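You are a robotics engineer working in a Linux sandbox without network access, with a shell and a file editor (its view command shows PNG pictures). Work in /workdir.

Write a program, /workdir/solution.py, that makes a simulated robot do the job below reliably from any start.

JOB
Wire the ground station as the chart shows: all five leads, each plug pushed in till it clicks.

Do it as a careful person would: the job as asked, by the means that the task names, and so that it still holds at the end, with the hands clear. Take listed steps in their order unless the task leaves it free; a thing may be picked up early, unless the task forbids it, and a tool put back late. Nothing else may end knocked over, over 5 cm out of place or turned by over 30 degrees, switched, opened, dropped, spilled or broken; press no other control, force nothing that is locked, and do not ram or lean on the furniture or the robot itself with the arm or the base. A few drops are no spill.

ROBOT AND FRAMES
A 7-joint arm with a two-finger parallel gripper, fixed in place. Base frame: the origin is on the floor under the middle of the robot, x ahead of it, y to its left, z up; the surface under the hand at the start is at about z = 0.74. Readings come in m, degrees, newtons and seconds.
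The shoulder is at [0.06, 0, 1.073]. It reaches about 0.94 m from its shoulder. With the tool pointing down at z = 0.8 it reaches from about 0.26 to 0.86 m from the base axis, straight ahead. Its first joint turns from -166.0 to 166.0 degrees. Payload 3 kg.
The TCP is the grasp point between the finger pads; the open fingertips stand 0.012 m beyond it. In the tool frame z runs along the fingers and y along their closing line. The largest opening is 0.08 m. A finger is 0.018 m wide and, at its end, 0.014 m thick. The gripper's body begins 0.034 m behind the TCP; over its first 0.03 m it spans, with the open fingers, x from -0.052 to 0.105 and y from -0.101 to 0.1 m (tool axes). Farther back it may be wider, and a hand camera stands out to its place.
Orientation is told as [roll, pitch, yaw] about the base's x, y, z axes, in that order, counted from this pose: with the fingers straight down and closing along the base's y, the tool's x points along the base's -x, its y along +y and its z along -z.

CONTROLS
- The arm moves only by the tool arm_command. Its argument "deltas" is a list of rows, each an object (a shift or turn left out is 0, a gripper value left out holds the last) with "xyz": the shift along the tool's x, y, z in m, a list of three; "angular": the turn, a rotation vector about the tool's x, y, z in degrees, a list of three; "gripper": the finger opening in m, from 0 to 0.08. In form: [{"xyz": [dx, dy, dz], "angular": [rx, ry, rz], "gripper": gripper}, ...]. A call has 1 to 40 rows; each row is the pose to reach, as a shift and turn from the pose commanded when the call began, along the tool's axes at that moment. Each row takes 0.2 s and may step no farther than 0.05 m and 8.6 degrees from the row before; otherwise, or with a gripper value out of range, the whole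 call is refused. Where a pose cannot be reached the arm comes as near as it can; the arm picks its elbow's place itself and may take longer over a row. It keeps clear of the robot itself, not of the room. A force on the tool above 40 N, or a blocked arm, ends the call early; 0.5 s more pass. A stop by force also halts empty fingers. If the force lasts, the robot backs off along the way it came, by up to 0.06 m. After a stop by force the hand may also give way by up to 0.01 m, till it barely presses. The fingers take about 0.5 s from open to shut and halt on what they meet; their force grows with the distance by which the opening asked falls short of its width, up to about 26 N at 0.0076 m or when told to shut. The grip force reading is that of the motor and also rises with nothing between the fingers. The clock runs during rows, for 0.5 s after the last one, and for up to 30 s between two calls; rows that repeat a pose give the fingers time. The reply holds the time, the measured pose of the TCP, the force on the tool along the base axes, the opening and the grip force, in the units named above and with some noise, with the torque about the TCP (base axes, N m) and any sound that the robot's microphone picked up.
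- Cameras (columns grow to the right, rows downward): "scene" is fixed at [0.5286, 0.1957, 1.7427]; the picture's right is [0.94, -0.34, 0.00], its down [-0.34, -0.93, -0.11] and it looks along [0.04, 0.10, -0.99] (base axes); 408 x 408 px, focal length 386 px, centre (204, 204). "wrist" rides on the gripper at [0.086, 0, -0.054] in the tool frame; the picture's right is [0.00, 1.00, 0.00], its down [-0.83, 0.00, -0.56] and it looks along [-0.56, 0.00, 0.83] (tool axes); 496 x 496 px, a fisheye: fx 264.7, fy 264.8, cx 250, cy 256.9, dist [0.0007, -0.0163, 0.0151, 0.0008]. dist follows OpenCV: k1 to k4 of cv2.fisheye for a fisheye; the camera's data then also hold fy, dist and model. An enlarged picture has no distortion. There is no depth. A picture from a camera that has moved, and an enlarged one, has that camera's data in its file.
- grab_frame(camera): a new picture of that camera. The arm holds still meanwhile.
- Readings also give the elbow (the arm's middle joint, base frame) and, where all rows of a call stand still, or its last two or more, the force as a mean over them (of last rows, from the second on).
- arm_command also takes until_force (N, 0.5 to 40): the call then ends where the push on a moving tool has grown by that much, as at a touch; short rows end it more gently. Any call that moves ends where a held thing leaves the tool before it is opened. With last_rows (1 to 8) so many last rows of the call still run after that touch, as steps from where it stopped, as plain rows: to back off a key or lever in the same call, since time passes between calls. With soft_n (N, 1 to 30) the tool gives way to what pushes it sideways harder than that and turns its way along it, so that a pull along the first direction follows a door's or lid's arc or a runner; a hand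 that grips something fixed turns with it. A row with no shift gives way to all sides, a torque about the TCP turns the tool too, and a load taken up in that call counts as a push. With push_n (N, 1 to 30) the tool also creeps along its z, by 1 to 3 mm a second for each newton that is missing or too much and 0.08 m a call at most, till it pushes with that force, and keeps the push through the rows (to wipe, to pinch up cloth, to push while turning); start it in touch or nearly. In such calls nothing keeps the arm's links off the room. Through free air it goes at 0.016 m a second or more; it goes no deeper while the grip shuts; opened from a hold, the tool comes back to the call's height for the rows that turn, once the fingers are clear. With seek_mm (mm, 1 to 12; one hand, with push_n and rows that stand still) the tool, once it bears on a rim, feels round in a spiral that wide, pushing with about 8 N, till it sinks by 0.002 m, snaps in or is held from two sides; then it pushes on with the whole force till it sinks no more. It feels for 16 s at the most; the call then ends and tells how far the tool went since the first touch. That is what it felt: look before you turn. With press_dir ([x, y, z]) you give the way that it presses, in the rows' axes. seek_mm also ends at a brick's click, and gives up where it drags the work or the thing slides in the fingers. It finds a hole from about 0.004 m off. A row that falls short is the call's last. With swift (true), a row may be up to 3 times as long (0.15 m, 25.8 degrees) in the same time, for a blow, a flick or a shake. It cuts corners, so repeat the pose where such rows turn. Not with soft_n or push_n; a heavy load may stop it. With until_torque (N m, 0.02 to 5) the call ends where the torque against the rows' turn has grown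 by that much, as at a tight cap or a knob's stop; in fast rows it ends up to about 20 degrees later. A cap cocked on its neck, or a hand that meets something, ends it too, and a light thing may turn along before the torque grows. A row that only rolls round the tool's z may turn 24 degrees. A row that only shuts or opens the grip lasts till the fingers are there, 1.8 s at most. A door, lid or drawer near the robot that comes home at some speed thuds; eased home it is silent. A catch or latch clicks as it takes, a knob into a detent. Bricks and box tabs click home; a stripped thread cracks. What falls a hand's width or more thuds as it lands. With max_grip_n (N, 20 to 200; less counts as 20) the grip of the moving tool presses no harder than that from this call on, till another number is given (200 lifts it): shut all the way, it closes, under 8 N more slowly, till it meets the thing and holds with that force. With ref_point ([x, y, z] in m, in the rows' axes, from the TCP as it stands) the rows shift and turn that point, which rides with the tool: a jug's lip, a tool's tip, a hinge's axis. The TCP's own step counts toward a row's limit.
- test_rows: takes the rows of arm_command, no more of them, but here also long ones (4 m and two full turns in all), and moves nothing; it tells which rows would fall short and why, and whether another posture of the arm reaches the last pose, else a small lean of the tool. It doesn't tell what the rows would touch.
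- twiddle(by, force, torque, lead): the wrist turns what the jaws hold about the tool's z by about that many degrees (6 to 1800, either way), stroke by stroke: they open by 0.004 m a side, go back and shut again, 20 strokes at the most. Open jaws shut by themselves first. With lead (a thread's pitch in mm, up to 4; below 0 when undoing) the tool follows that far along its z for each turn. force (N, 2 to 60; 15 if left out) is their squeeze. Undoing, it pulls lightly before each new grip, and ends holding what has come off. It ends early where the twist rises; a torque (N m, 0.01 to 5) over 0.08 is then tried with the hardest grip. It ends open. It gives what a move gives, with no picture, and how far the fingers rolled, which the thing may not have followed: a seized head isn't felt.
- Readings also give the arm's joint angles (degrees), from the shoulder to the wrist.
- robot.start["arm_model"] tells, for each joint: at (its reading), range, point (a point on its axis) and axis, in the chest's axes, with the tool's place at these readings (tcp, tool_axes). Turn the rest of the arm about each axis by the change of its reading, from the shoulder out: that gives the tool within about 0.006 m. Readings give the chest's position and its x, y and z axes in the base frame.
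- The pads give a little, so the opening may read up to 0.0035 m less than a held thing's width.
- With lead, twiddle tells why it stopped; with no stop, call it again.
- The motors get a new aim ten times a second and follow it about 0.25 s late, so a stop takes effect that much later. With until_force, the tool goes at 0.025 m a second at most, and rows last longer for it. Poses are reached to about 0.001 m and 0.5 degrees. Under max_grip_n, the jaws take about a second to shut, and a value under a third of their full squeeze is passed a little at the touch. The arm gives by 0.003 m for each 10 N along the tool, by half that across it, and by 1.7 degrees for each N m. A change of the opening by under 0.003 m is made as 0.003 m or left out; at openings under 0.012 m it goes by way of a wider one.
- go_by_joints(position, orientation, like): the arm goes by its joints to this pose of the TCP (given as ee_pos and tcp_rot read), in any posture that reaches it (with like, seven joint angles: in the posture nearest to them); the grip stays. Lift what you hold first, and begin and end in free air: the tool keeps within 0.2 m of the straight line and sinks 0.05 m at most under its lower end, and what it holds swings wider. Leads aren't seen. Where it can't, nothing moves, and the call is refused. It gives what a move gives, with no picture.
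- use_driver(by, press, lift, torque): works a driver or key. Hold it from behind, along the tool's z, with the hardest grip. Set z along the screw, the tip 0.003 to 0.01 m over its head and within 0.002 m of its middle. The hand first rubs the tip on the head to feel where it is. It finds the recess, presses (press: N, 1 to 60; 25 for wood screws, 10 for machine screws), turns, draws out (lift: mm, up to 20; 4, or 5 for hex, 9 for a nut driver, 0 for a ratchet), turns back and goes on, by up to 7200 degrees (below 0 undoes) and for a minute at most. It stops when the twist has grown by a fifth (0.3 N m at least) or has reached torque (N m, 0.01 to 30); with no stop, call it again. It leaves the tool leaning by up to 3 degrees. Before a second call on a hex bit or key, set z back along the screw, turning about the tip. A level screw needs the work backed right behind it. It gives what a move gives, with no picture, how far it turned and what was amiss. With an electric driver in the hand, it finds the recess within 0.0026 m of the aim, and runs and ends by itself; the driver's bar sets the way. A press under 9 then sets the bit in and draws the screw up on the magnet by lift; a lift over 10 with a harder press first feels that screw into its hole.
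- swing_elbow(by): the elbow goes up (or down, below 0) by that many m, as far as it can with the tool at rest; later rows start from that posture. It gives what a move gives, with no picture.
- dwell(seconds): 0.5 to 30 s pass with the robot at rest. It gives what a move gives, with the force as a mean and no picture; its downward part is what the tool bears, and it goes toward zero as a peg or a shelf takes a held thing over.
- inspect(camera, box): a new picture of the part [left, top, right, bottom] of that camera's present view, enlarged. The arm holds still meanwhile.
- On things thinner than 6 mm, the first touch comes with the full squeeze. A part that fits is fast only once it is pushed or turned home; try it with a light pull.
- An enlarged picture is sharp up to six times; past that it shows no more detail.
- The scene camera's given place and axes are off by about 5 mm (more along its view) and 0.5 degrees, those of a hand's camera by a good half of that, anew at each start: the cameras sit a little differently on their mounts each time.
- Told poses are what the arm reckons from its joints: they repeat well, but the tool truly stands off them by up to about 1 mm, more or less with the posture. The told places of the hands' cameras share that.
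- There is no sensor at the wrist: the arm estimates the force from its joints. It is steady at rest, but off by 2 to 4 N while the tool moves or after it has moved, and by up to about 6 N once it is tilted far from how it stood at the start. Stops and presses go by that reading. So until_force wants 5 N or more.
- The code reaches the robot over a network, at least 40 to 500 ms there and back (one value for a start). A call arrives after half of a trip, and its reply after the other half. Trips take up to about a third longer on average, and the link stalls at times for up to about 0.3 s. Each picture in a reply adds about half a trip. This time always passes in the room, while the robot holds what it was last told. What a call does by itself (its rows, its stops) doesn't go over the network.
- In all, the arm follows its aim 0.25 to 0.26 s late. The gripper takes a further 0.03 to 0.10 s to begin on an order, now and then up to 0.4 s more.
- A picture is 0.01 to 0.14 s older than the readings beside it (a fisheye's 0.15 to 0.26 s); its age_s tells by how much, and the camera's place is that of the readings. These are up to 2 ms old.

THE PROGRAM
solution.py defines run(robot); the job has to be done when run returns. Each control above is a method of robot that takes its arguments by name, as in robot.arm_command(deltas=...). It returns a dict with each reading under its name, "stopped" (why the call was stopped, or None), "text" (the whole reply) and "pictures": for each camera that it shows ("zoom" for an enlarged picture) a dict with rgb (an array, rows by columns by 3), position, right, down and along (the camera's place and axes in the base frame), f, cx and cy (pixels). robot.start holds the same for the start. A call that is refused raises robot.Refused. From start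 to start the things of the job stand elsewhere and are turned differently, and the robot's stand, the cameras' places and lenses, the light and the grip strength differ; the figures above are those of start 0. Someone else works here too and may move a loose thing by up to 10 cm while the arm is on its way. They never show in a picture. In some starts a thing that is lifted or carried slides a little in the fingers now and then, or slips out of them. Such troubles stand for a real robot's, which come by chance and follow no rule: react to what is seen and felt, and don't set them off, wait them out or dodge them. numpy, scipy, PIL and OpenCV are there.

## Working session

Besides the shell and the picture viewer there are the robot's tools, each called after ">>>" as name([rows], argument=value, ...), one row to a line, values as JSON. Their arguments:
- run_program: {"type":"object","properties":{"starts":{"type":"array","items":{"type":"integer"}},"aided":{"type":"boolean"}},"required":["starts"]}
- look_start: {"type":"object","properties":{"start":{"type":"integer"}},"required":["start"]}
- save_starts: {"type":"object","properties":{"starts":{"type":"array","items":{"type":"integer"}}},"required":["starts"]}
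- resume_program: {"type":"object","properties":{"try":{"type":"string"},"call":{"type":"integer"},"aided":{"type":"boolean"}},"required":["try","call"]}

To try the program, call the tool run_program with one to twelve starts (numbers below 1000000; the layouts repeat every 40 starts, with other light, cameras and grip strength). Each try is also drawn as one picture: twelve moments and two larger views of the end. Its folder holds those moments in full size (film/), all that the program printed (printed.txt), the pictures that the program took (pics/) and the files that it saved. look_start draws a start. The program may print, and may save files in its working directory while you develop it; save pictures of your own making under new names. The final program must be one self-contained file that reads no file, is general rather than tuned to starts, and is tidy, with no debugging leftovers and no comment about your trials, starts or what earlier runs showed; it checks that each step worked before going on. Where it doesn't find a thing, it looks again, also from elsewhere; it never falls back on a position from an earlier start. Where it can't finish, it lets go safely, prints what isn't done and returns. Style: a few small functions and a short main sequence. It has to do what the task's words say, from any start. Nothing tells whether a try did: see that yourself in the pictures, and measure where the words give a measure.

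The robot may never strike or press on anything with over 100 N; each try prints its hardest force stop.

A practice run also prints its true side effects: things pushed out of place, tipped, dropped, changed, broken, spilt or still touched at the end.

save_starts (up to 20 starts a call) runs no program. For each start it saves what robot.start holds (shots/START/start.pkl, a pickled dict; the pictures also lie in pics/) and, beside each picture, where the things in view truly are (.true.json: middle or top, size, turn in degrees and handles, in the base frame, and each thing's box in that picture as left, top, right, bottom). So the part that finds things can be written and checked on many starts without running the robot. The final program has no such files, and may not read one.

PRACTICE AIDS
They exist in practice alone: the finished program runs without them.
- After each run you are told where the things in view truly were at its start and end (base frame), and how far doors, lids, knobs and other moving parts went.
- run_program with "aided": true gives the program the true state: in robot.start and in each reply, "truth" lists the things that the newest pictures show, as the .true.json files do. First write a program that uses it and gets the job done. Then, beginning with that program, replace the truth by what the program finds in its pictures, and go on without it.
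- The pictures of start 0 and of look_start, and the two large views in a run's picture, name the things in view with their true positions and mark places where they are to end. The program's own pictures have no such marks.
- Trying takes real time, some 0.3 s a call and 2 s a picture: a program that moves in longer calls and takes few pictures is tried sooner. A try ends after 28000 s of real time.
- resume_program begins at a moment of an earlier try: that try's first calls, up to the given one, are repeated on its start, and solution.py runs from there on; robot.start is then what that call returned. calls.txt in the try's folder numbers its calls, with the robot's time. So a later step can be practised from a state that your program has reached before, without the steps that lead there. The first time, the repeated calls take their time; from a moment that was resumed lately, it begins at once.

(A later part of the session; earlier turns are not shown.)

```bash
cd /workdir && sed -n 480,880p tmp/final_061.py
```

```text
# A plug's pose has its origin in the middle of its body, and its y axis out through its nose.
Plug = namedtuple('Plug', 'colour kind pose score')


def propped(plug):
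    """Whether its cable holds the plug up off the table."""
    return abs(pitch_of(plug.pose)) > 8 or plug.pose[2, 3] > 0.011


def dangling(plug):
    """Whether the plug hangs in the air."""
    return plug.pose[2, 3] > 0.02


def plug_parts(kind):
    """Points whose hulls make up a plug's body and its strain relief."""
    turn = np.linspace(0, 2 * np.pi, 16, endpoint=False)
    circle = np.outer(np.cos(turn), X) + np.outer(np.sin(turn), Z)
    half, edge = np.array([kind.width, kind.body, kind.height]) / 2, 1.4 * MM
    if kind.round:
        body = [circle * (half[0] - less) + side * (half[1] - edge + less) * Y
                for side in (-1, 1) for less in (0, edge)]
    else:
        body = [corners((0, 0, 0), half - 0.6 * edge * (1 - axis)) for axis in (X, Y, Z)]
    relief = [circle * 3.5 * MM - half[1] * Y, circle * 2.7 * MM - (half[1] + RELIEF) * Y]
    return np.vstack(body), np.vstack(relief)


def silhouette(view, parts, place):
    mask = np.zeros(view.colours.shape[1:], np.uint8)
    for part in parts:
        pixels = np.clip(view.project(apply(place, part)), -1e3, 2e3)
        cv2.fillConvexPoly(mask, cv2.convexHull(np.int32(pixels * 16)), 255, cv2.LINE_8, 4)
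    return mask


def taken_in(evidence, mask):
    return cv2.mean(evidence, mask)[0] * cv2.countNonZero(mask)


def showing(views, plug):
    return [view for view in views if np.isfinite(view.likeness(plug.pose[None, None, :3, 3])).all()]


def climb(score, steps):
    """Climbs from zero to a peak of the score, by ever smaller steps."""
    x = np.zeros(steps.shape[1])
    best = score(x)
    for size in (2, 1, 0.5, 0.25):
        for _ in range(8):
            trials = x + size * np.vstack([steps, -steps])
            scores = [score(trial) for trial in trials]
            if max(scores) <= best:
                break
            x, best = trials[np.argmax(scores)], max(scores)
    return x


def refine_plug(views, plug):
    """Fits a loose plug's place, height, heading and pitch to the views that show it."""
    views, parts = showing(views, plug), plug_parts(plug.kind)
    evidence = []
    for view in views:
        own = view.colours[COLOURS.index(plug.colour)]
        table = np.clip(1 - 0.7 * view.colours.sum(0) - 0.3 * own, 0, 1)
        evidence.append((own - table) / max(cv2.countNonZero(silhouette(view, parts, plug.pose)), 1))

    def place(x):
        return plug.pose @ pose(x[:3] * MM, euler('ZX', x[3], x[4]))

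    def score(x):
        trial = place(x)
        return sum(taken_in(signs, silhouette(view, parts, trial)) for view, signs in zip(views, evidence))

    sight = np.mean([view.eye for view in views], 0) - plug.pose[:3, 3]
    sight = sight @ plug.pose[:3, :3] / sight[2]
    steps = [(1, 0, 0, 0, 0), (0, 1, 0, 0, 0), (*sight, 0, 0), (0, 0, 0, 3, 0), (0, 0, 0, 0, 4), (*-sight, 0, 4)]
    return plug._replace(pose=place(climb(score, np.array(steps))))


def best_outline(views, plug, parts, moves):
    """Of the given moves of a plug, the one that lays its parts' outline on its colour's edges."""
    views, edges = showing(views, plug), []
    for view in views:
        own = view.colours[COLOURS.index(plug.colour)]
        blur = MM * view.picture['f'] / np.linalg.norm(plug.pose[:3, 3] - view.eye)
        edges.append(own - cv2.GaussianBlur(own, (0, 0), blur))
    return max(moves, key=lambda move: sum(taken_in(signs, silhouette(view, parts, plug.pose @ move))
                                           for view, signs in zip(views, edges)))


def seated(socket):
    return Plug(socket.colour, socket.kind, pose(mouth(socket) - socket.kind.body / 2 * Y), 1)


def stands_out(views, points, socket):
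    """How far out or askew the plug at a socket seems; infinite if none is there."""
    tail = points - mouth(socket) + (socket.kind.body + 6 * MM) * Y
    if np.sum((abs(tail) < (0.007, 0.009, 0.007)).all(1)) < 25:
        return np.inf
    aside, _, up = tail[(abs(tail) < (0.014, 0.009, 0.012)).all(1)].mean(0)
    plug, parts, front = seated(socket), plug_parts(socket.kind), socket.kind.body / 2 * Y
    drawn = best_outline(views, plug, parts, [pose(-out * Y) for out in np.arange(0, 6, 0.25) * MM])
    swung = best_outline(views, plug, parts, [pose(front, euler('z', turn)) @ pose(-front) for turn in range(-12, 13)])
    return max(-drawn[1, 3], 0.45 * MM * abs(yaw_of(swung)), 0.7 * abs(aside), 0.7 * abs(up - 2 * MM) - 1.5 * MM)


def plug_stencil(kind):
    """Points on and about a lying plug, with weights for showing its colour there."""
    wide, long = kind.width / 2, kind.body / 2
    along = np.linspace(-0.85, 0.85, 7) * long
    groups = [(1.0, [(x * (wide - 1.5 * MM), y) for x in (-1, 0, 1) for y in along]),
              (0.3, [(0, -long - y * MM) for y in (2, 5, 8, 11, 14)]),
              (-0.5, [(x * (wide + 2.5 * MM), y) for x in (-1, 1) for y in along]),
              (-0.4, [(x * wide, long + y * MM) for x in (-0.8, 0.8) for y in (3, 6)]
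               + [(0, long + kind.nose + y * MM) for y in (3, 6, 9)]),
              (-0.2, [(x * max(wide - MM, 5.5 * MM), -long - y * MM) for x in (-1, 1) for y in (4, 8)])]
    return (np.array([point for _, points in groups for point in points]),
            np.array([weight / len(points) for weight, points in groups for _ in points]))


def likely_plugs(views, flat, floor, cables, sockets):
    """Whatever looks like a plug for one of the sockets, at a level grid of millimetres."""
    mean = agreed(views, flat)[0] * (flat[..., 1] < -0.008)
    mean[COLOURS.index('black'), floor] = 0
    headings = np.arange(-180, 180, 5)
    for colour, kind in dict.fromkeys((socket.colour, socket.kind) for socket in sockets):
        own = mean[COLOURS.index(colour)]
        likeness = np.pad(own + 0.4 * np.clip(mean.sum(0) - own, 0, 1), 40)
        cells = np.argwhere((cv2.blur(own, (7, 7)) > 0.5) & (cv2.blur(own, (41, 41)) < 0.6))
        points, weights = plug_stencil(kind)
        offsets = np.rint([points @ euler('z', heading)[:2, :2].T / MM for heading in headings]).astype(int) + 40
        scores = np.array([likeness[cells[:, :1] + offset[:, 1], cells[:, 1:] + offset[:, 0]] @ weights
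                           for offset in offsets])
        while scores.size and scores.max() > 0.6:
            turn, cell = np.unravel_index(scores.argmax(), scores.shape)
            place = pose(flat[tuple(cells[cell])], euler('z', headings[turn]))
            yield facing(cables[colour], Plug(colour, kind, place, scores.max()))
            scores[:, np.linalg.norm(cells - cells[cell], axis=1) < 4] = 0


def find_plugs(views, field, floor, cables, empty):
    """The plugs for the empty sockets, on the table or hanging over it, the likeliest first."""
    found = list(likely_plugs(views, field + 5 * MM * Z, floor, cables, empty))
    found += [plug._replace(score=plug.score - 0.2)
              for plug in likely_plugs(views, field + 25 * MM * Z, floor, cables, empty)
              if plug.score > 0.85 and not any(overlap(seated(each), plug) for each in SOCKETS if each not in empty)]
    plugs = []
    for plug in sorted(found, key=lambda plug: -plug.score):
        wanted = sum(fits(plug, socket) for socket in empty) > sum(fits(plug, other) for other in plugs)
        if wanted and not any(overlap(other, plug) for other in plugs):
            plug = refine_plug(views, plug)
            if not any(overlap(other, plug) for other in plugs):
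                plugs.append(plug)
    return plugs


def fits(plug, other):
    return (plug.colour, plug.kind) == (other.colour, other.kind)


def overlap(plug, other):
    """Whether the two are sightings of one plug."""
    across, along, _ = apply(np.linalg.inv(plug.pose), other.pose[:3, 3])
    return (plug.colour == other.colour and abs(across) < plug.kind.width / 2 + 3 * MM
            and abs(along) < plug.kind.body / 2 + 8 * MM)


def follow_cable(points, plug):
    """Poses along the plug's cable, a centimetre apart, as far as it can be followed."""
    place = apply(plug.pose, -(plug.kind.body / 2 + RELIEF - 3 * MM) * Y)
    heading, poses = yaw_of(plug.pose), []
    for _ in range(14):
        near = points[np.linalg.norm((points - place)[:, :2], axis=1) < 0.02]
        support = {}
        for turn in range(-24, 25, 4):
            across, along, _ = ((near - place) @ euler('z', heading + turn)).T
            ahead = (abs(across) < 2.5 * MM) & (along < -4 * MM) & (along > -0.017)
            weight = len(np.unique((near[ahead, :2] / MM).round(), axis=0)) * (1 - abs(turn) / 100)
            support[weight] = heading + turn, near[ahead, 2]
        if max(support) < 3:
            break
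        heading, heights = support[max(support)]
        place = place - 0.01 * euler('z', heading) @ Y
        place[2] = CABLE / 2 if heights.min() < 3 * MM else np.median(heights)
        poses.append(pose(place, euler('z', heading)))
    return poses


def facing(points, plug):
    """The plug with its tail where its cable leaves; it scores less if a cable leaves at both ends."""
    turned = plug._replace(pose=plug.pose @ pose(-4 * MM * Y, euler('z', 180)))
    behind, ahead = (len(follow_cable(points, each)) for each in (plug, turned))
    plug = turned if ahead > behind + 2 else plug
    return plug._replace(score=plug.score - 0.08 * np.clip(min(behind, ahead) - 1, 0, 3))


# The leads as points with colours, the loose plugs, and how far out each socket's plug stands.
Scene = namedtuple('Scene', 'points colours plugs outs')


def scan(arm, shift):
    """Looks over the table in a zigzag, which `shift` moves back and aside."""
    stops = [(-0.01 + 0.105 * count, *((-0.12, -5) if count % 2 else (-0.06, -15))) for count in range(6)]
    views = []
    for x, y, lean in stops if arm.command[0, 3] < 0.25 else stops[::-1]:
        arm.move(arm.within_reach(hand((x + shift / 2, y - shift, 0.18), 0, lean)), rest=1, step=0.045, grip=0.06)
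        middle, half = np.clip(1.15 * x - 0.02, 0.06, 0.52), 0.15 + abs(shift)
        views.append(LeadView(arm.look([(middle - half, -0.12, 0), (middle + half, -0.12, 0),
                                        (middle, -0.1 - half, 0), (middle, 0, 0.03)])))
    return views


def make_out(views, bare):
    """What the views show of the leads; `bare` is a socket that was felt to be empty, or None."""
    field = grid(np.array([0.3, -0.15, 0]), X, span(0.38, MM), Y, span(0.15, MM))
    no_wood = (agreed(views, field)[0].sum(0) > 0.5) & (field[..., 1] < -0.012)
    floor = ndimage.maximum_filter(ndimage.minimum_filter(no_wood, 33), 75)
    points, colours = carve(views, field[::2, ::2], floor[::2, ::2])
    cables = {colour: points[colours == colour] for colour in COLOURS}
    outs = {socket: np.inf if socket == bare else stands_out(views, cables[socket.colour], socket)
            for socket in SOCKETS}
    empty = [socket for socket in SOCKETS if outs[socket] == np.inf]
    return Scene(points, colours, find_plugs(views, field, floor, cables, empty), outs)


def lost_ends(scene):
    """Stand-ins for the plugs that are not seen, where their cables lie farthest out of the way."""
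    ends = []
    for socket in SOCKETS:
        low = scene.points[(scene.colours == socket.colour) & (scene.points[:, 2] < 0.012)]
        if (scene.outs[socket] == np.inf and len(low) > 50
                and not any(fits(plug, socket) for plug in scene.plugs + ends)):
            end = low[np.linalg.norm(low - np.clip(low, (0.05, -0.22, 0), (0.5, -0.1, 1)), axis=1).argmax()]
            plugs = [Plug(socket.colour, socket.kind, pose(end, euler('z', heading)) @ pose(-0.01 * Y), 0)
                     for heading in range(0, 360, 20)]
            ends.append(max(plugs, key=lambda plug: len(follow_cable(low, plug))))
    return ends


# ---------------------------------------------------------------- choosing a grasp

# The fingers come down at `entry` and go on to `tool`; they take the plug itself or its cable.
Grasp = namedtuple('Grasp', 'cost plug tool entry opening by_cable')
FINGER_HALF, FINGER_THICK, FINGERTIP = 9 * MM, 14 * MM, 12 * MM
RIM = np.array([corner for along in np.linspace(-1, 1, 25)
                for corner in ((along, 1, 0), (along, -1, 0), (1, along, 0), (-1, along, 0))])
PALM = MM * np.vstack([RIM * (21, 102, 0) + (0, 0, -34), RIM * (12, 17, 0) + (-41, 0, -46),
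                       RIM * (17, 14, 0) + (92, 0, -51)])
# Ways in: how far from the grasp the fingers come down, and whether they slide from there over the lead.
SLIDES = ([(side * far * Y, False) for side in (-1, 1) for far in (0.014, 0.026)]
          + [(far * euler('z', angle) @ Y, True) for angle in range(0, 360, 45) for far in (0.016, 0.03)])


def walls(scene):
    """What the hand must keep off: the left, right, front and top of each fixed thing."""
    plugs = [(socket.x - socket.kind.width / 2 - 2 * MM, socket.x + socket.kind.width / 2 + 2 * MM,
              -socket.kind.body - RELIEF - 3 * MM, SOCKET_Z + socket.kind.height / 2 + MM)
             for socket in SOCKETS if scene.outs[socket] < np.inf]
    return np.array([(-0.028, 0.484, -3 * MM, BOX_TOP + 1.5 * MM), (-0.1, 1, 0.049, 1), (0.73, 1, -0.08, 1)]
                    + plugs)


def has_room(arm, fixed, tool, opening):
    """Whether the arm reaches that pose with its hand clear of the fixed things."""
    fingers = [RIM * (FINGER_HALF, opening / 2 + FINGER_THICK + flare, 0) + (FINGERTIP - 3.5 * flare) * Z
               for flare in (0, 5 * MM, 11 * MM)]
    x, y, z = apply(tool, np.vstack([PALM, *fingers])).T[..., None]
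    left, right, front, top = fixed.T
    return (-125 < heading_of(tool) < 195 and arm.overreach(tool)[0] < 0
            and not np.any((x > left) & (x < right) & (y > front) & (z < top)))


def low_hand(place, heading, lean):
    """The hand with the lowest corner of its fingertips just over the place."""
    tilt = np.radians(lean)
    return hand(place + (FINGERTIP * np.cos(tilt) + FINGER_HALF * np.sin(tilt) + 0.8 * MM) * Z, heading, lean)


def lean_of(tool):
    return np.degrees(np.arcsin(-tool[2, 0]))


def crowding(points, place, heading, opening, margin=1.5 * MM):
    """For each point, how surely it lies under or between fingers that come down at the place."""
    across, along, _ = ((points - place) @ euler('z', heading)).T
    inside = np.minimum(FINGER_HALF - abs(along), opening / 2 + FINGER_THICK - abs(across))
    return ramp(inside, -margin, margin)


def way_in(points, place, top, heading, opening):
    """The cost and the start of the best way in: straight down, or pushing aside what hangs over."""
    there = crowding(points, place, heading, opening) * (points[:, 2] > place[2] + MM)
    ways = [(0.4 * there.sum(), np.zeros(3))]
    for offset, over in SLIDES if ways[0][0] > 1.5 else []:
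        offset = euler('z', heading) @ offset + max((top + 2.5 * MM if over else 5 * MM) - place[2], 0) * Z
        low = points[:, 2] < place[2] + offset[2] + MM
        blocked = there[low].sum() + crowding(points[~low], place + offset, heading, opening).sum()
        ways.append((1 + 50 * np.linalg.norm(offset) + 0.4 * blocked, offset))
    return sorted(ways, key=lambda way: way[0])


def strangers(scene, plug, strip, half_width, within=0.07):
    """The points round about a strip of the plug's lead, less those of the strip itself."""
    across, along, _ = apply(np.linalg.inv(strip), scene.points).T
    own = (abs(across) < half_width + 3 * MM) & (scene.colours == plug.colour)
    nose = apply(np.linalg.inv(plug.pose), scene.points) - (0, plug.kind.body / 2 + 3 * MM, 0)
    metal = (abs(nose) < (plug.kind.nose_width / 2 + 3 * MM, plug.kind.nose, 8 * MM)).all(1)
    return scene.points[(np.hypot(across, along) < within) & ~own & ~metal]


def grasps(arm, scene, plug, socket):
    """Ways to take the plug, and ways to pinch its cable so as to draw it clear."""
    fixed, width = walls(scene), plug.kind.width
    spots = []
    points = strangers(scene, plug, plug.pose, width / 2)
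    level = plug.pose[2, 3] - 0.009 if dangling(plug) else 0
    for along, rise, skew in itertools.product((-3, 0, -7), (0, 4.3), (0, -10, 10, -20, 20, -32, 32)):
        place = apply(plug.pose, along * MM * Y) * (1, 1, 0) + (level + rise * MM) * Z
        cost = abs(along + 2) / 4 + (skew / 16) ** 2 + 0.7 * rise + 20 * max(0.9 - plug.score, 0)
        spots.append((cost, points, place, max(plug.pose[2, 3], 5 * MM) + plug.kind.height / 2, yaw_of(plug.pose),
                      skew, width, False))
    for count, spot in enumerate(follow_cable(scene.points[scene.colours == plug.colour], plug)[1:11]):
        points, place = strangers(scene, plug, spot, CABLE / 2), spot[:3, 3] * (1, 1, 0)
        place[2] = max(spot[2, 3] - 7 * MM, -0.3 * MM)
        spots += [(6 + 0.4 * count + abs(skew) / 20, points, place, spot[2, 3] + CABLE, yaw_of(spot),
                   skew, CABLE + 3 * MM, True) for skew in (0, -20, 20, -40, 40)]
    for cost, points, place, top, heading, skew, width, by_cable in spots:
        slant = np.radians(abs(skew))
        opening = width / np.cos(slant) + 2 * FINGER_HALF * np.tan(slant) + 6 * MM
        for lean in (0, 3, 6, 10, 13):
            tool = low_hand(place, heading + skew, lean)
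            at_socket = hand(mouth(socket) + (0, -0.008, 0.007), 0, lean)
            if has_room(arm, fixed, tool, opening) and (by_cable or arm.overreach(at_socket)[0] < 0):
                ways = way_in(points, place, top, heading + skew, opening)
                extra, offset = next(way for way in ways if has_room(arm, fixed, shifted(tool, way[1]), opening))
                yield Grasp(cost + extra + (lean / 8) ** 2, plug, tool, shifted(tool, offset), opening, by_cable)
                break


def pairings(scene):
    """Each loose plug with its socket, such that a lead with like ends does not cross itself."""
    for socket in SOCKETS:
        sockets = [other for other in SOCKETS if fits(socket, other) and scene.outs[other] == np.inf]
        plugs = [plug for plug in scene.plugs if fits(plug, socket)]
        if plugs and socket in sockets:
            rightward = sum(plug.pose[:3, 0] for plug in plugs) + 0.5 * X
            plugs.sort(key=lambda plug: apply(plug.pose, -0.07 * Y) @ rightward)
            yield plugs[min(sockets.index(socket), len(plugs) - 1)], socket


def drawback(scene, plug, socket):
    """How much harder this plug, if it goes in next, makes the rest of the job.

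    Its lead will hang over the plugs under its arch, and sweep others along on its way there.
    """
    other = next(other for other in SOCKETS if other.colour == socket.colour and other != socket)
    part = np.linspace(0, 1, 60)
    arch = np.c_[socket.x + (other.x - socket.x) * part ** 2 * (3 - 2 * part), -0.03 - 0.57 * part * (1 - part)]
    covered = sum(ramp(np.linalg.norm(arch - loose.pose[:2, 3], axis=1).min(), 0.035, 0.015)
                  * (5 if loose.colour == 'white' else 2) for loose in scene.plugs if loose.colour != plug.colour)
    if scene.outs[other] < np.inf:
        return covered
    middle = np.mean([loose.pose[:2, 3] for loose in scene.plugs if loose.colour == plug.colour], 0)
    way = np.linalg.norm((middle - ((socket.x + other.x) / 2, 0)) * (0.6, 1))
    return covered + 70 * way + 15 * (other == SOCKETS[0]) + 5 * (other == SOCKETS[-1])


def choose(arm, scene, tried):
    """The best grasp and its socket; grasps like those already tried count as worse."""
    options = []
    for plug, socket in pairings(scene):
        cost = drawback(scene, plug, socket)
        for grasp in grasps(arm, scene, plug, socket):
            near = 0.03 if grasp.by_cable else 0.012
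            again = sum(2.5 * ramp(np.linalg.norm((old.tool - grasp.tool)[:3, 3]), near, 0.003)
                        + 2 * (old.by_cable == grasp.by_cable and overlap(old.plug, plug))
                        for old in tried if old.plug.colour == plug.colour)
            options.append((cost + grasp.cost + again, grasp, socket))
    return min(options, key=lambda option: option[0], default=(0, None, None))[1:]


def pushed_along(points, start, move):
    """For each point, how far shut fingers would push it on a straight move."""
    far = np.linalg.norm(move[:2])
    ahead, aside = ((points - start)[:, :2] @ [[move[0], -move[1]], [move[1], move[0]]] / far).T
    return (far + 0.012 - ahead) * ((ahead > 0) & (abs(aside) < 0.018))


def parking(arm, scene, plug, tool, tries, dragged):
    """A pose for the tool that brings the plug to a place where it is easy to take.

    The more tries it has taken, the farther the plug is brought. The farther back the cable is
    held, the more the plug follows only a pull along it.
    """
    fixed, least = walls(scene), 0.015 + 0.011 * (tries % 6)
    grip = np.linalg.inv(pose(plug.pose[:3, 3], euler('z', yaw_of(plug.pose)))) @ tool
    points = strangers(scene, plug, plug.pose, 0.012, 0.2)
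    back = (tool - plug.pose)[:3, 3] * (1, 1, 0)
    trailing = ramp(np.linalg.norm(back), 0.025, 0.08)
```

```bash
cd /workdir && sed -n 880,1252p tmp/final_061.py
```

```text
    trailing = ramp(np.linalg.norm(back), 0.025, 0.08)
    heading = yaw_of(plug.pose)
    heading -= np.clip(heading - np.clip(heading, -15, 15), -45, 45) * (1 - trailing)
    opening, options = plug.kind.width + 0.012, []
    for x, y in itertools.product(np.arange(0.01, 0.58, 0.01), np.arange(-0.2, -0.055, 0.01)):
        move = np.array([x, y, 0]) - plug.pose[:3, 3] * (1, 1, 0)
        far = np.linalg.norm(move)
        if least < far < (least + 0.065 if dragged else 0.16):
            target = pose((x, y, plug.kind.height / 2), euler('z', heading)) @ grip
            if all(has_room(arm, fixed, each, opening) for each in (target, low_hand((x, y, 0), heading, 3))):
                cost = 30 * far + 0.1 * min(crowding(points, (x, y, 0), heading, opening, 0.012).sum(), 80)
                if dragged:
                    pushed = pushed_along(points, tool[:3, 3], (target - tool)[:3, 3])
                    cost += 0.3 * ramp(pushed, 0.012, 0.045).sum()
                    cost += 200 * trailing * (far - move @ back / np.linalg.norm(back))
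                options.append((cost, target))
    return min(options, key=lambda option: option[0], default=(0, shifted(tool, -0.03 * Y)))[1]


# ---------------------------------------------------------------- handling the plugs

CARRY_Z, ROUNDS = 0.066, 60
# Where to feel for a socket's mouth, in millimetres across and up from the first guess.
PROBES = [(0, 0), (0, 1.5), (0, -1.5), (1.3, 0), (-1.3, 0), (0, 3), (0, -3)]


def at_height(tool, height):
    return shifted(tool, (height - tool[2, 3]) * Z)


def let_go(arm, width):
    """Opens the fingers and takes the hand up."""
    arm.move(arm.command, rest=1, grip=min(width + 0.012, 0.08))
    arm.move(at_height(arm.command, max(arm.command[2, 3], 0.09)), step=0.015)


def reach_for(arm, grasp):
    """Brings the open fingers round the plug or its cable; tells whether they got there."""
    above = at_height(grasp.entry, max(grasp.entry[2, 3] + 0.018, 0.056))
    if not arm.move(at_height(grasp.entry, 0.1), above, rest=1, step=0.04, grip=grasp.opening):
        return False
    arm.trim(above, 0.5 * MM)
    lag = arm.command[:3, 3] - above[:3, 3]
    level = max(grasp.entry[2, 3], grasp.tool[2, 3] + 2.5 * MM)
    for target, step in ((at_height(grasp.entry, level), 3), (at_height(grasp.tool, level), 3), (grasp.tool, 1.3)):
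        if not any(arm.move(shifted(target, lag), step=step * MM, until_force=9) for _ in range(2)):
            break
    return np.linalg.norm((arm.measured - grasp.tool)[:3, 3]) < 5.5 * MM


def holds(arm, width):
    return -2.5 * MM < arm.gap - width < 0.5 * MM


def shut_on(arm, width):
    """Shuts the fingers; tells whether they hold something that wide."""
    if not arm.move(arm.command, grip=0):
        arm.move(arm.command, grip=0)
    return holds(arm, width)


def off_the_table(arm):
    """How far the fingertips stand above their lowest grasp."""
    return (arm.measured - low_hand(0 * Z, 0, lean_of(arm.measured)))[2, 3]


def press_down(arm):
    """Presses what the fingers hold on to the table."""
    low = at_height(arm.command, FINGERTIP - 5 * MM)
    for force in (16, 20, 24):
        arm.move(low, step=0.002, until_force=force)
        if off_the_table(arm) < 1.5 * MM:
            break
    arm.move(at_height(arm.command, arm.measured[2, 3]))


def flatten(arm, plug):
    """Holds a propped plug lightly and presses it flat on the table."""
    on_its_nose = 3 * MM - (plug.kind.body / 2 + plug.kind.nose + 3 * MM) * plug.pose[2, 1]
    arm.move(at_height(arm.command, max(max(plug.pose[2, 3], on_its_nose) + FINGERTIP - 4 * MM, arm.command[2, 3])))
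    arm.move(arm.command, grip=plug.kind.width - 1.5 * MM)
    press_down(arm)


def look_at_held(arm, plug):
    return LeadView(arm.look(apply(plug.pose, corners((0, 0, -0.004), (0.02, 0.028, 0.012)))))


def on_edge(arm, kind):
    """Whether the gap of the shut fingers tells of a flat plug that its cable has rolled up on its edge."""
    return (not kind.round and kind.height - 1.5 * MM < arm.gap < kind.width + 1.6 * MM
            and not -1.8 * MM < arm.gap - kind.width < -0.45 * MM)


def sight_held(arm, plug):
    """The held plug, put level where a picture shows it, and the side of it that is rolled up (or 0)."""
    kind = plug.kind
    plug = plug._replace(pose=pose(arm.measured[:3, 3] * (1, 1, 0), euler('z', heading_of(arm.measured))))
    moves = [pose((0, along * MM, abs(turn[2]) @ (kind.width, 0, kind.height) / 2), turn)
             for turn in (euler('y', roll) for roll in range(-75, 76, 15)) for along in range(-6, 13)]
    move = best_outline([look_at_held(arm, plug)], plug, plug_parts(kind), moves)
    return plug._replace(pose=plug.pose @ pose((0, move[1, 3], kind.height / 2))), np.sign(move[2, 0])


def roll_down(arm, scene, plug, side):
    """Takes the plug aslant in a light grip and draws it along the table, so that its raised side comes down."""
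    width, axis = plug.kind.width, at_height(plug.pose, plug.kind.width / 2)
    opening, tilt = width + 8 * MM, 16
    rise = (opening / 2 + FINGER_THICK) * np.sin(np.radians(tilt)) - 0.8 * MM
    low = low_hand(apply(plug.pose, -2 * MM * Y) * (1, 1, 0), yaw_of(plug.pose), lean_of(arm.command))
    tilted = axis @ pose(turn=euler('y', -tilt * side)) @ np.linalg.inv(axis) @ shifted(low, rise * Z)
    path = [shifted(low, far * side * axis[:3, 0] + up * Z) for far, up in ((0.003, rise - MM), (0.022, 0))]
    if not all(has_room(arm, walls(scene), each, opening) for each in (tilted, *path)):
        return False
    arm.move(arm.command, grip=opening)
    arm.move(tilted, rest=1)
    arm.move(arm.command, rest=1, grip=width - 0.3 * MM)
    arm.move(*path, step=1.5 * MM, until_force=20)
    arm.move(pose(arm.measured[:3, 3], low[:3, :3]))
    shut_on(arm, width)
    press_down(arm)
    return True


def lay_flat(arm, scene, plug):
    """Brings a held plug down from its edge; gives it as it then lies."""
    plug, side = sight_held(arm, plug)
    for _ in range(3):
        if side and on_edge(arm, plug.kind) and roll_down(arm, scene, plug, side):
            plug, side = sight_held(arm, plug)
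    return plug


def lying_in_hand(arm, plug):
    """The plug as the shut fingers have lined it up: level, and on the table or on a cable."""
    tool, height = arm.measured, plug.kind.height / 2
    turn = euler('z', heading_of(tool))
    along = (plug.pose - tool)[:3, 3] @ turn[:, 1]
    if plug.pose[2, 3] > height + 3 * MM and not propped(plug):
        height = plug.pose[2, 3]
    return plug._replace(pose=at_height(pose(tool[:3, 3] + along * turn[:, 1], turn), height))


def take(arm, scene, grasp):
    """Takes hold of a loose plug or its cable; gives the plug as it then lies, or None if that failed."""
    plug = grasp.plug
    if not reach_for(arm, grasp):
        return None
    if grasp.by_cable:
        return plug if shut_on(arm, CABLE) else None
    if propped(plug) and not dangling(plug):
        flatten(arm, plug)
    taken = shut_on(arm, plug.kind.width)
    if on_edge(arm, plug.kind) and off_the_table(arm) < 3 * MM:
        return lay_flat(arm, scene, plug)
    return lying_in_hand(arm, plug) if taken else None


def back_out(arm, scene, plug, entry):
    """Draws the held plug back from under any cable that its nose would take along."""
    across, along, height = apply(np.linalg.inv(plug.pose), scene.points).T
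    tip = plug.kind.body / 2 + plug.kind.nose
    behind = np.where(scene.colours == plug.colour, 0.01, (entry - plug.pose)[:3, 3] @ plug.pose[:3, 1])
    over = ((abs(across) < plug.kind.width / 2 + 3 * MM) & (along < tip + 4 * MM) & (along > behind)
            & (height > np.where(np.isin(scene.colours, (plug.colour, 'white', 'black')), 15 * MM, 4 * MM)))
    if over.sum() >= 15:
        far = tip + 8 * MM - np.percentile(along[over], 10)
        raised = shifted(arm.command, 3 * MM * Z)
        arm.move(raised, shifted(raised, -far * plug.pose[:3, 1] * (1, 1, 0)), step=0.004, until_force=7)


def held_alone(arm, plug):
    """Whether a picture shows the plug between the fingers, with no other lead across its front."""
    view = look_at_held(arm, plug)
    front = silhouette(view, [plug_parts(plug.kind)[0] * (1, 0.7, 1) + 6 * MM * Y], plug.pose)
    shares = {colour: cv2.mean(layer, front)[0] for colour, layer in zip(COLOURS, view.colours)}
    own = shares.pop(plug.colour)
    shares.pop('black', None)
    return own > 0.3 and max(shares.values()) < 0.1


def has_slipped(arm, plug):
    """Whether the plug has left the fingers, or a picture shows its tail sunk out of them."""
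    kind, step = plug.kind, 0.5 * MM
    flanks = grid(np.array([0, -kind.body, -kind.height]) / 2, X, np.array([-0.37, 0.37]) * kind.width,
                  -Z, np.arange(20) * step)
    own = look_at_held(arm, plug).likeness(apply(plug.pose, flanks))[COLOURS.index(plug.colour)]
    return arm.gap < kind.width - 3 * MM or np.nansum(own.min(1)) * step > 4.5 * MM


def press(arm, home):
    """Pushes firmly towards the tool's pose `home` and past it, then eases off."""
    arm.move(shifted(home, 11 * MM * Y), step=1.2 * MM, until_force=23)
    arm.move(shifted(arm.command, (arm.measured - arm.command)[1, 3] * Y))


def push_once(arm, kind, home):
    """Pushes the held plug at its socket; `home` is the tool's pose with the plug in."""
    before = shifted(home, -(kind.nose + 4 * MM) * Y)
    arm.move(before, step=0.01, rest=1)
    arm.trim(before)
    lag = arm.command[:3, 3] - before[:3, 3]
    arm.move(shifted(arm.command, 2 * MM * Y))
    first = len(arm.heard)
    if kind.round:
        arm.move(shifted(home, lag - (kind.nose - 5 * MM) * Y), step=0.8 * MM, until_force=11)
    if not kind.round or (arm.measured - home)[1, 3] > 1.3 * MM - kind.nose:
        press(arm, shifted(home, lag))
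    return arm.heard[first:][-1:] == ['snap']


def push_in(arm, socket, home):
    """Tries the tool's pose `home`, then places round about it, till the plug clicks or slips."""
    plug, nose = seated(socket), socket.kind.nose
    for across, up in PROBES:
        arm.move(shifted(home, (0, -nose - 0.026, 0.012)), step=0.012, rest=1)
        if has_slipped(arm, plug._replace(pose=arm.measured @ np.linalg.inv(home) @ plug.pose)):
            break
        if push_once(arm, socket.kind, shifted(home, MM * (across * X + up * Z))):
            return True
        gave_way = (arm.measured - home)[1, 3] > -MM
        arm.move(shifted(arm.command, (home - arm.command)[1, 3] * Y - (nose + 0.008) * Y), step=0.01)
        if gave_way:
            break
    return False


def lay_down(arm, target, width):
    """Sets what is held down at the tool's pose `target`."""
    arm.move(at_height(arm.command, CARRY_Z), at_height(target, CARRY_Z), step=0.005, until_force=9)
    arm.move(at_height(arm.command, target[2, 3] + MM), step=0.004, until_force=9)
    let_go(arm, width)


def draw_clear(arm, scene, plug, start, tries):
    """Draws a plug, which the tool took at `start`, to a place with more room.

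    A cable that lies on others is lifted over them, unless the fingers' gap tells of two strands.
    """
    lift = start[2, 3] > 0.0155 and arm.gap < CABLE - 0.95 * MM
    target = parking(arm, scene, plug, start, tries, not lift)
    low = low_hand(target[:3, 3] * (1, 1, 0) + 0.004 * Z, heading_of(target), lean_of(target))
    if lift:
        lay_down(arm, low, arm.gap)
    else:
        arm.move(at_height(arm.command, start[2, 3] + 0.004), low, step=0.004, until_force=7)
        let_go(arm, arm.gap)


def plug_in(arm, scene, grasp, socket, tries):
    """Takes a loose plug to its socket; tells whether it clicked home."""
    plug = take(arm, scene, grasp)
    if plug is None:
        let_go(arm, grasp.opening - 0.012)
        return False
    start = arm.measured
    if grasp.by_cable:
        draw_clear(arm, scene, plug, start, tries)
        return False
    held = np.linalg.inv(start) @ plug.pose
    aslant = not holds(arm, plug.kind.width) or (propped(grasp.plug) and off_the_table(arm) > 2 * MM)
    back_out(arm, scene, plug, grasp.entry)
    if aslant or not held_alone(arm, plug._replace(pose=arm.measured @ held)):
        draw_clear(arm, scene, plug, start, tries)
        return False
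    home = seated(socket).pose @ np.linalg.inv(held)
    if (arm.move(at_height(arm.command, CARRY_Z), at_height(shifted(home, -0.08 * Y), CARRY_Z), step=0.018)
            and push_in(arm, socket, home)):
        let_go(arm, socket.kind.width)
        return True
    if arm.gap > 2 * MM:
        lay_down(arm, parking(arm, scene, plug, start, tries, False), socket.kind.width)
    else:
        let_go(arm, socket.kind.width)
    return False


def push_again(arm, socket, anew):
    """Takes the plug that is in the socket and presses it home; `anew`, it draws it out first."""
    lean = next((lean for lean in (0, 3, 6, 10) if arm.overreach(hand(mouth(socket), 0, lean))[0] < 0), 13)
    home = hand(seated(socket).pose[:3, 3] + (0, -3 * MM, 4 * MM), 0, lean)
    tool = shifted(home, -2 * MM * Y)
    taken = (reach_for(arm, Grasp(0, seated(socket), tool, tool, socket.kind.width + 0.014, False))
             and shut_on(arm, socket.kind.width))
    if taken and not anew:
        press(arm, arm.command)
    elif taken:
        arm.move(shifted(arm.command, -(socket.kind.nose + 6 * MM) * Y), step=0.005)
        if not push_in(arm, socket, home):
            lay_down(arm, low_hand((socket.x, -0.11, 0), 0, lean), socket.kind.width)
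            return False
    let_go(arm, socket.kind.width)
    return taken


# ---------------------------------------------------------------- the job

# How far out a latched plug may seem before it is pressed again, and how far it counts as out if unseen.
EASED, ASKEW = 1.9 * MM, 8 * MM


def look_over(arm, shift, bare, last):
    """What lies where. In the `last` check, a plug counts as out of place only if a second look agrees."""
    sounds, views = len(arm.heard), scan(arm, shift)
    while len(arm.heard) > sounds:
        sounds, views = len(arm.heard), scan(arm, shift)
    scene = make_out(views, bare)
    if last and max(scene.outs.values()) > EASED:
        again = make_out(scan(arm, shift - 0.01), bare)
        scene.outs.update({socket: min(scene.outs[socket], again.outs[socket]) for socket in SOCKETS})
    return scene


def still_home(scene, clicked, renewed, heard):
    """Of the sockets whose plugs have clicked, those that have kept them.

    Every snap is one more plug at home and every pop one fewer; the pictures tell which it was.
    """
    kept = sorted(clicked, key=lambda socket: scene.outs[socket] - 6 * MM * renewed.count(socket))
    return kept[:max(heard.count('snap') - heard.count('pop'), 0)]


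def needs_press(socket, out, presses):
    """Whether a latched plug has eased out. The red and black ones show too poorly to go without a press."""
    return out > EASED + 4 * MM * presses or (socket.colour in ('red', 'black') and not presses)


def wire(arm, clicked):
    """Plugs in one end after another, looking the table over each time; `clicked` lists the sockets done."""
    tried, renewed, pressed, bare, blind = [], [], [], None, 0
    for turn in range(ROUNDS + 1):
        scene = look_over(arm, (0, 0.012, -0.012)[turn % 3] + 0.02 * blind, bare, len(clicked) == len(SOCKETS))
        clicked[:], bare = still_home(scene, clicked, renewed, arm.heard), None
        scene.outs.update({socket: min(scene.outs[socket], ASKEW) for socket in clicked})
        eased = [socket for socket in clicked if needs_press(socket, scene.outs[socket], pressed.count(socket))]
        hanging = [socket for socket in SOCKETS if scene.outs[socket] < np.inf and socket not in clicked]
        if (len(clicked) == len(SOCKETS) and not eased) or blind == 4 or turn == ROUNDS:
            return
        if len(clicked) == len(SOCKETS):
            pressed += eased
            for socket in eased:
                if not push_again(arm, socket, False) and scene.outs[socket] == ASKEW:
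                    clicked.remove(socket)
        elif hanging:
            renewed.append(min(hanging, key=renewed.count))
            if push_again(arm, renewed[-1], True):
                clicked.append(renewed[-1])
            else:
                bare = renewed[-1]
        else:
            plugs = scene.plugs + (lost_ends(scene) if blind % 2 else [])
            grasp, socket = choose(arm, scene._replace(plugs=plugs), tried)
            blind = 0 if grasp else blind + 1
            if grasp and plug_in(arm, scene, grasp, socket, sum(fits(old.plug, socket) for old in tried)):
                clicked.append(socket)
            elif grasp:
                tried.append(grasp)


def run(robot):
    arm, clicked = Arm(robot), []
    try:
        if find_station(arm):
            wire(arm, clicked)
        else:
            print('The ground station was not found.')
    except robot.Refused as refusal:
        print(f'The robot refused a call: {refusal}')
        let_go(arm, arm.gap)
    for socket in SOCKETS:
        if socket not in clicked:
            print(f'Not done: the {socket.colour} lead is not plugged into {socket.name}.')
    print(f'{len(clicked)} of {len(SOCKETS)} plugs have clicked home.')
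```

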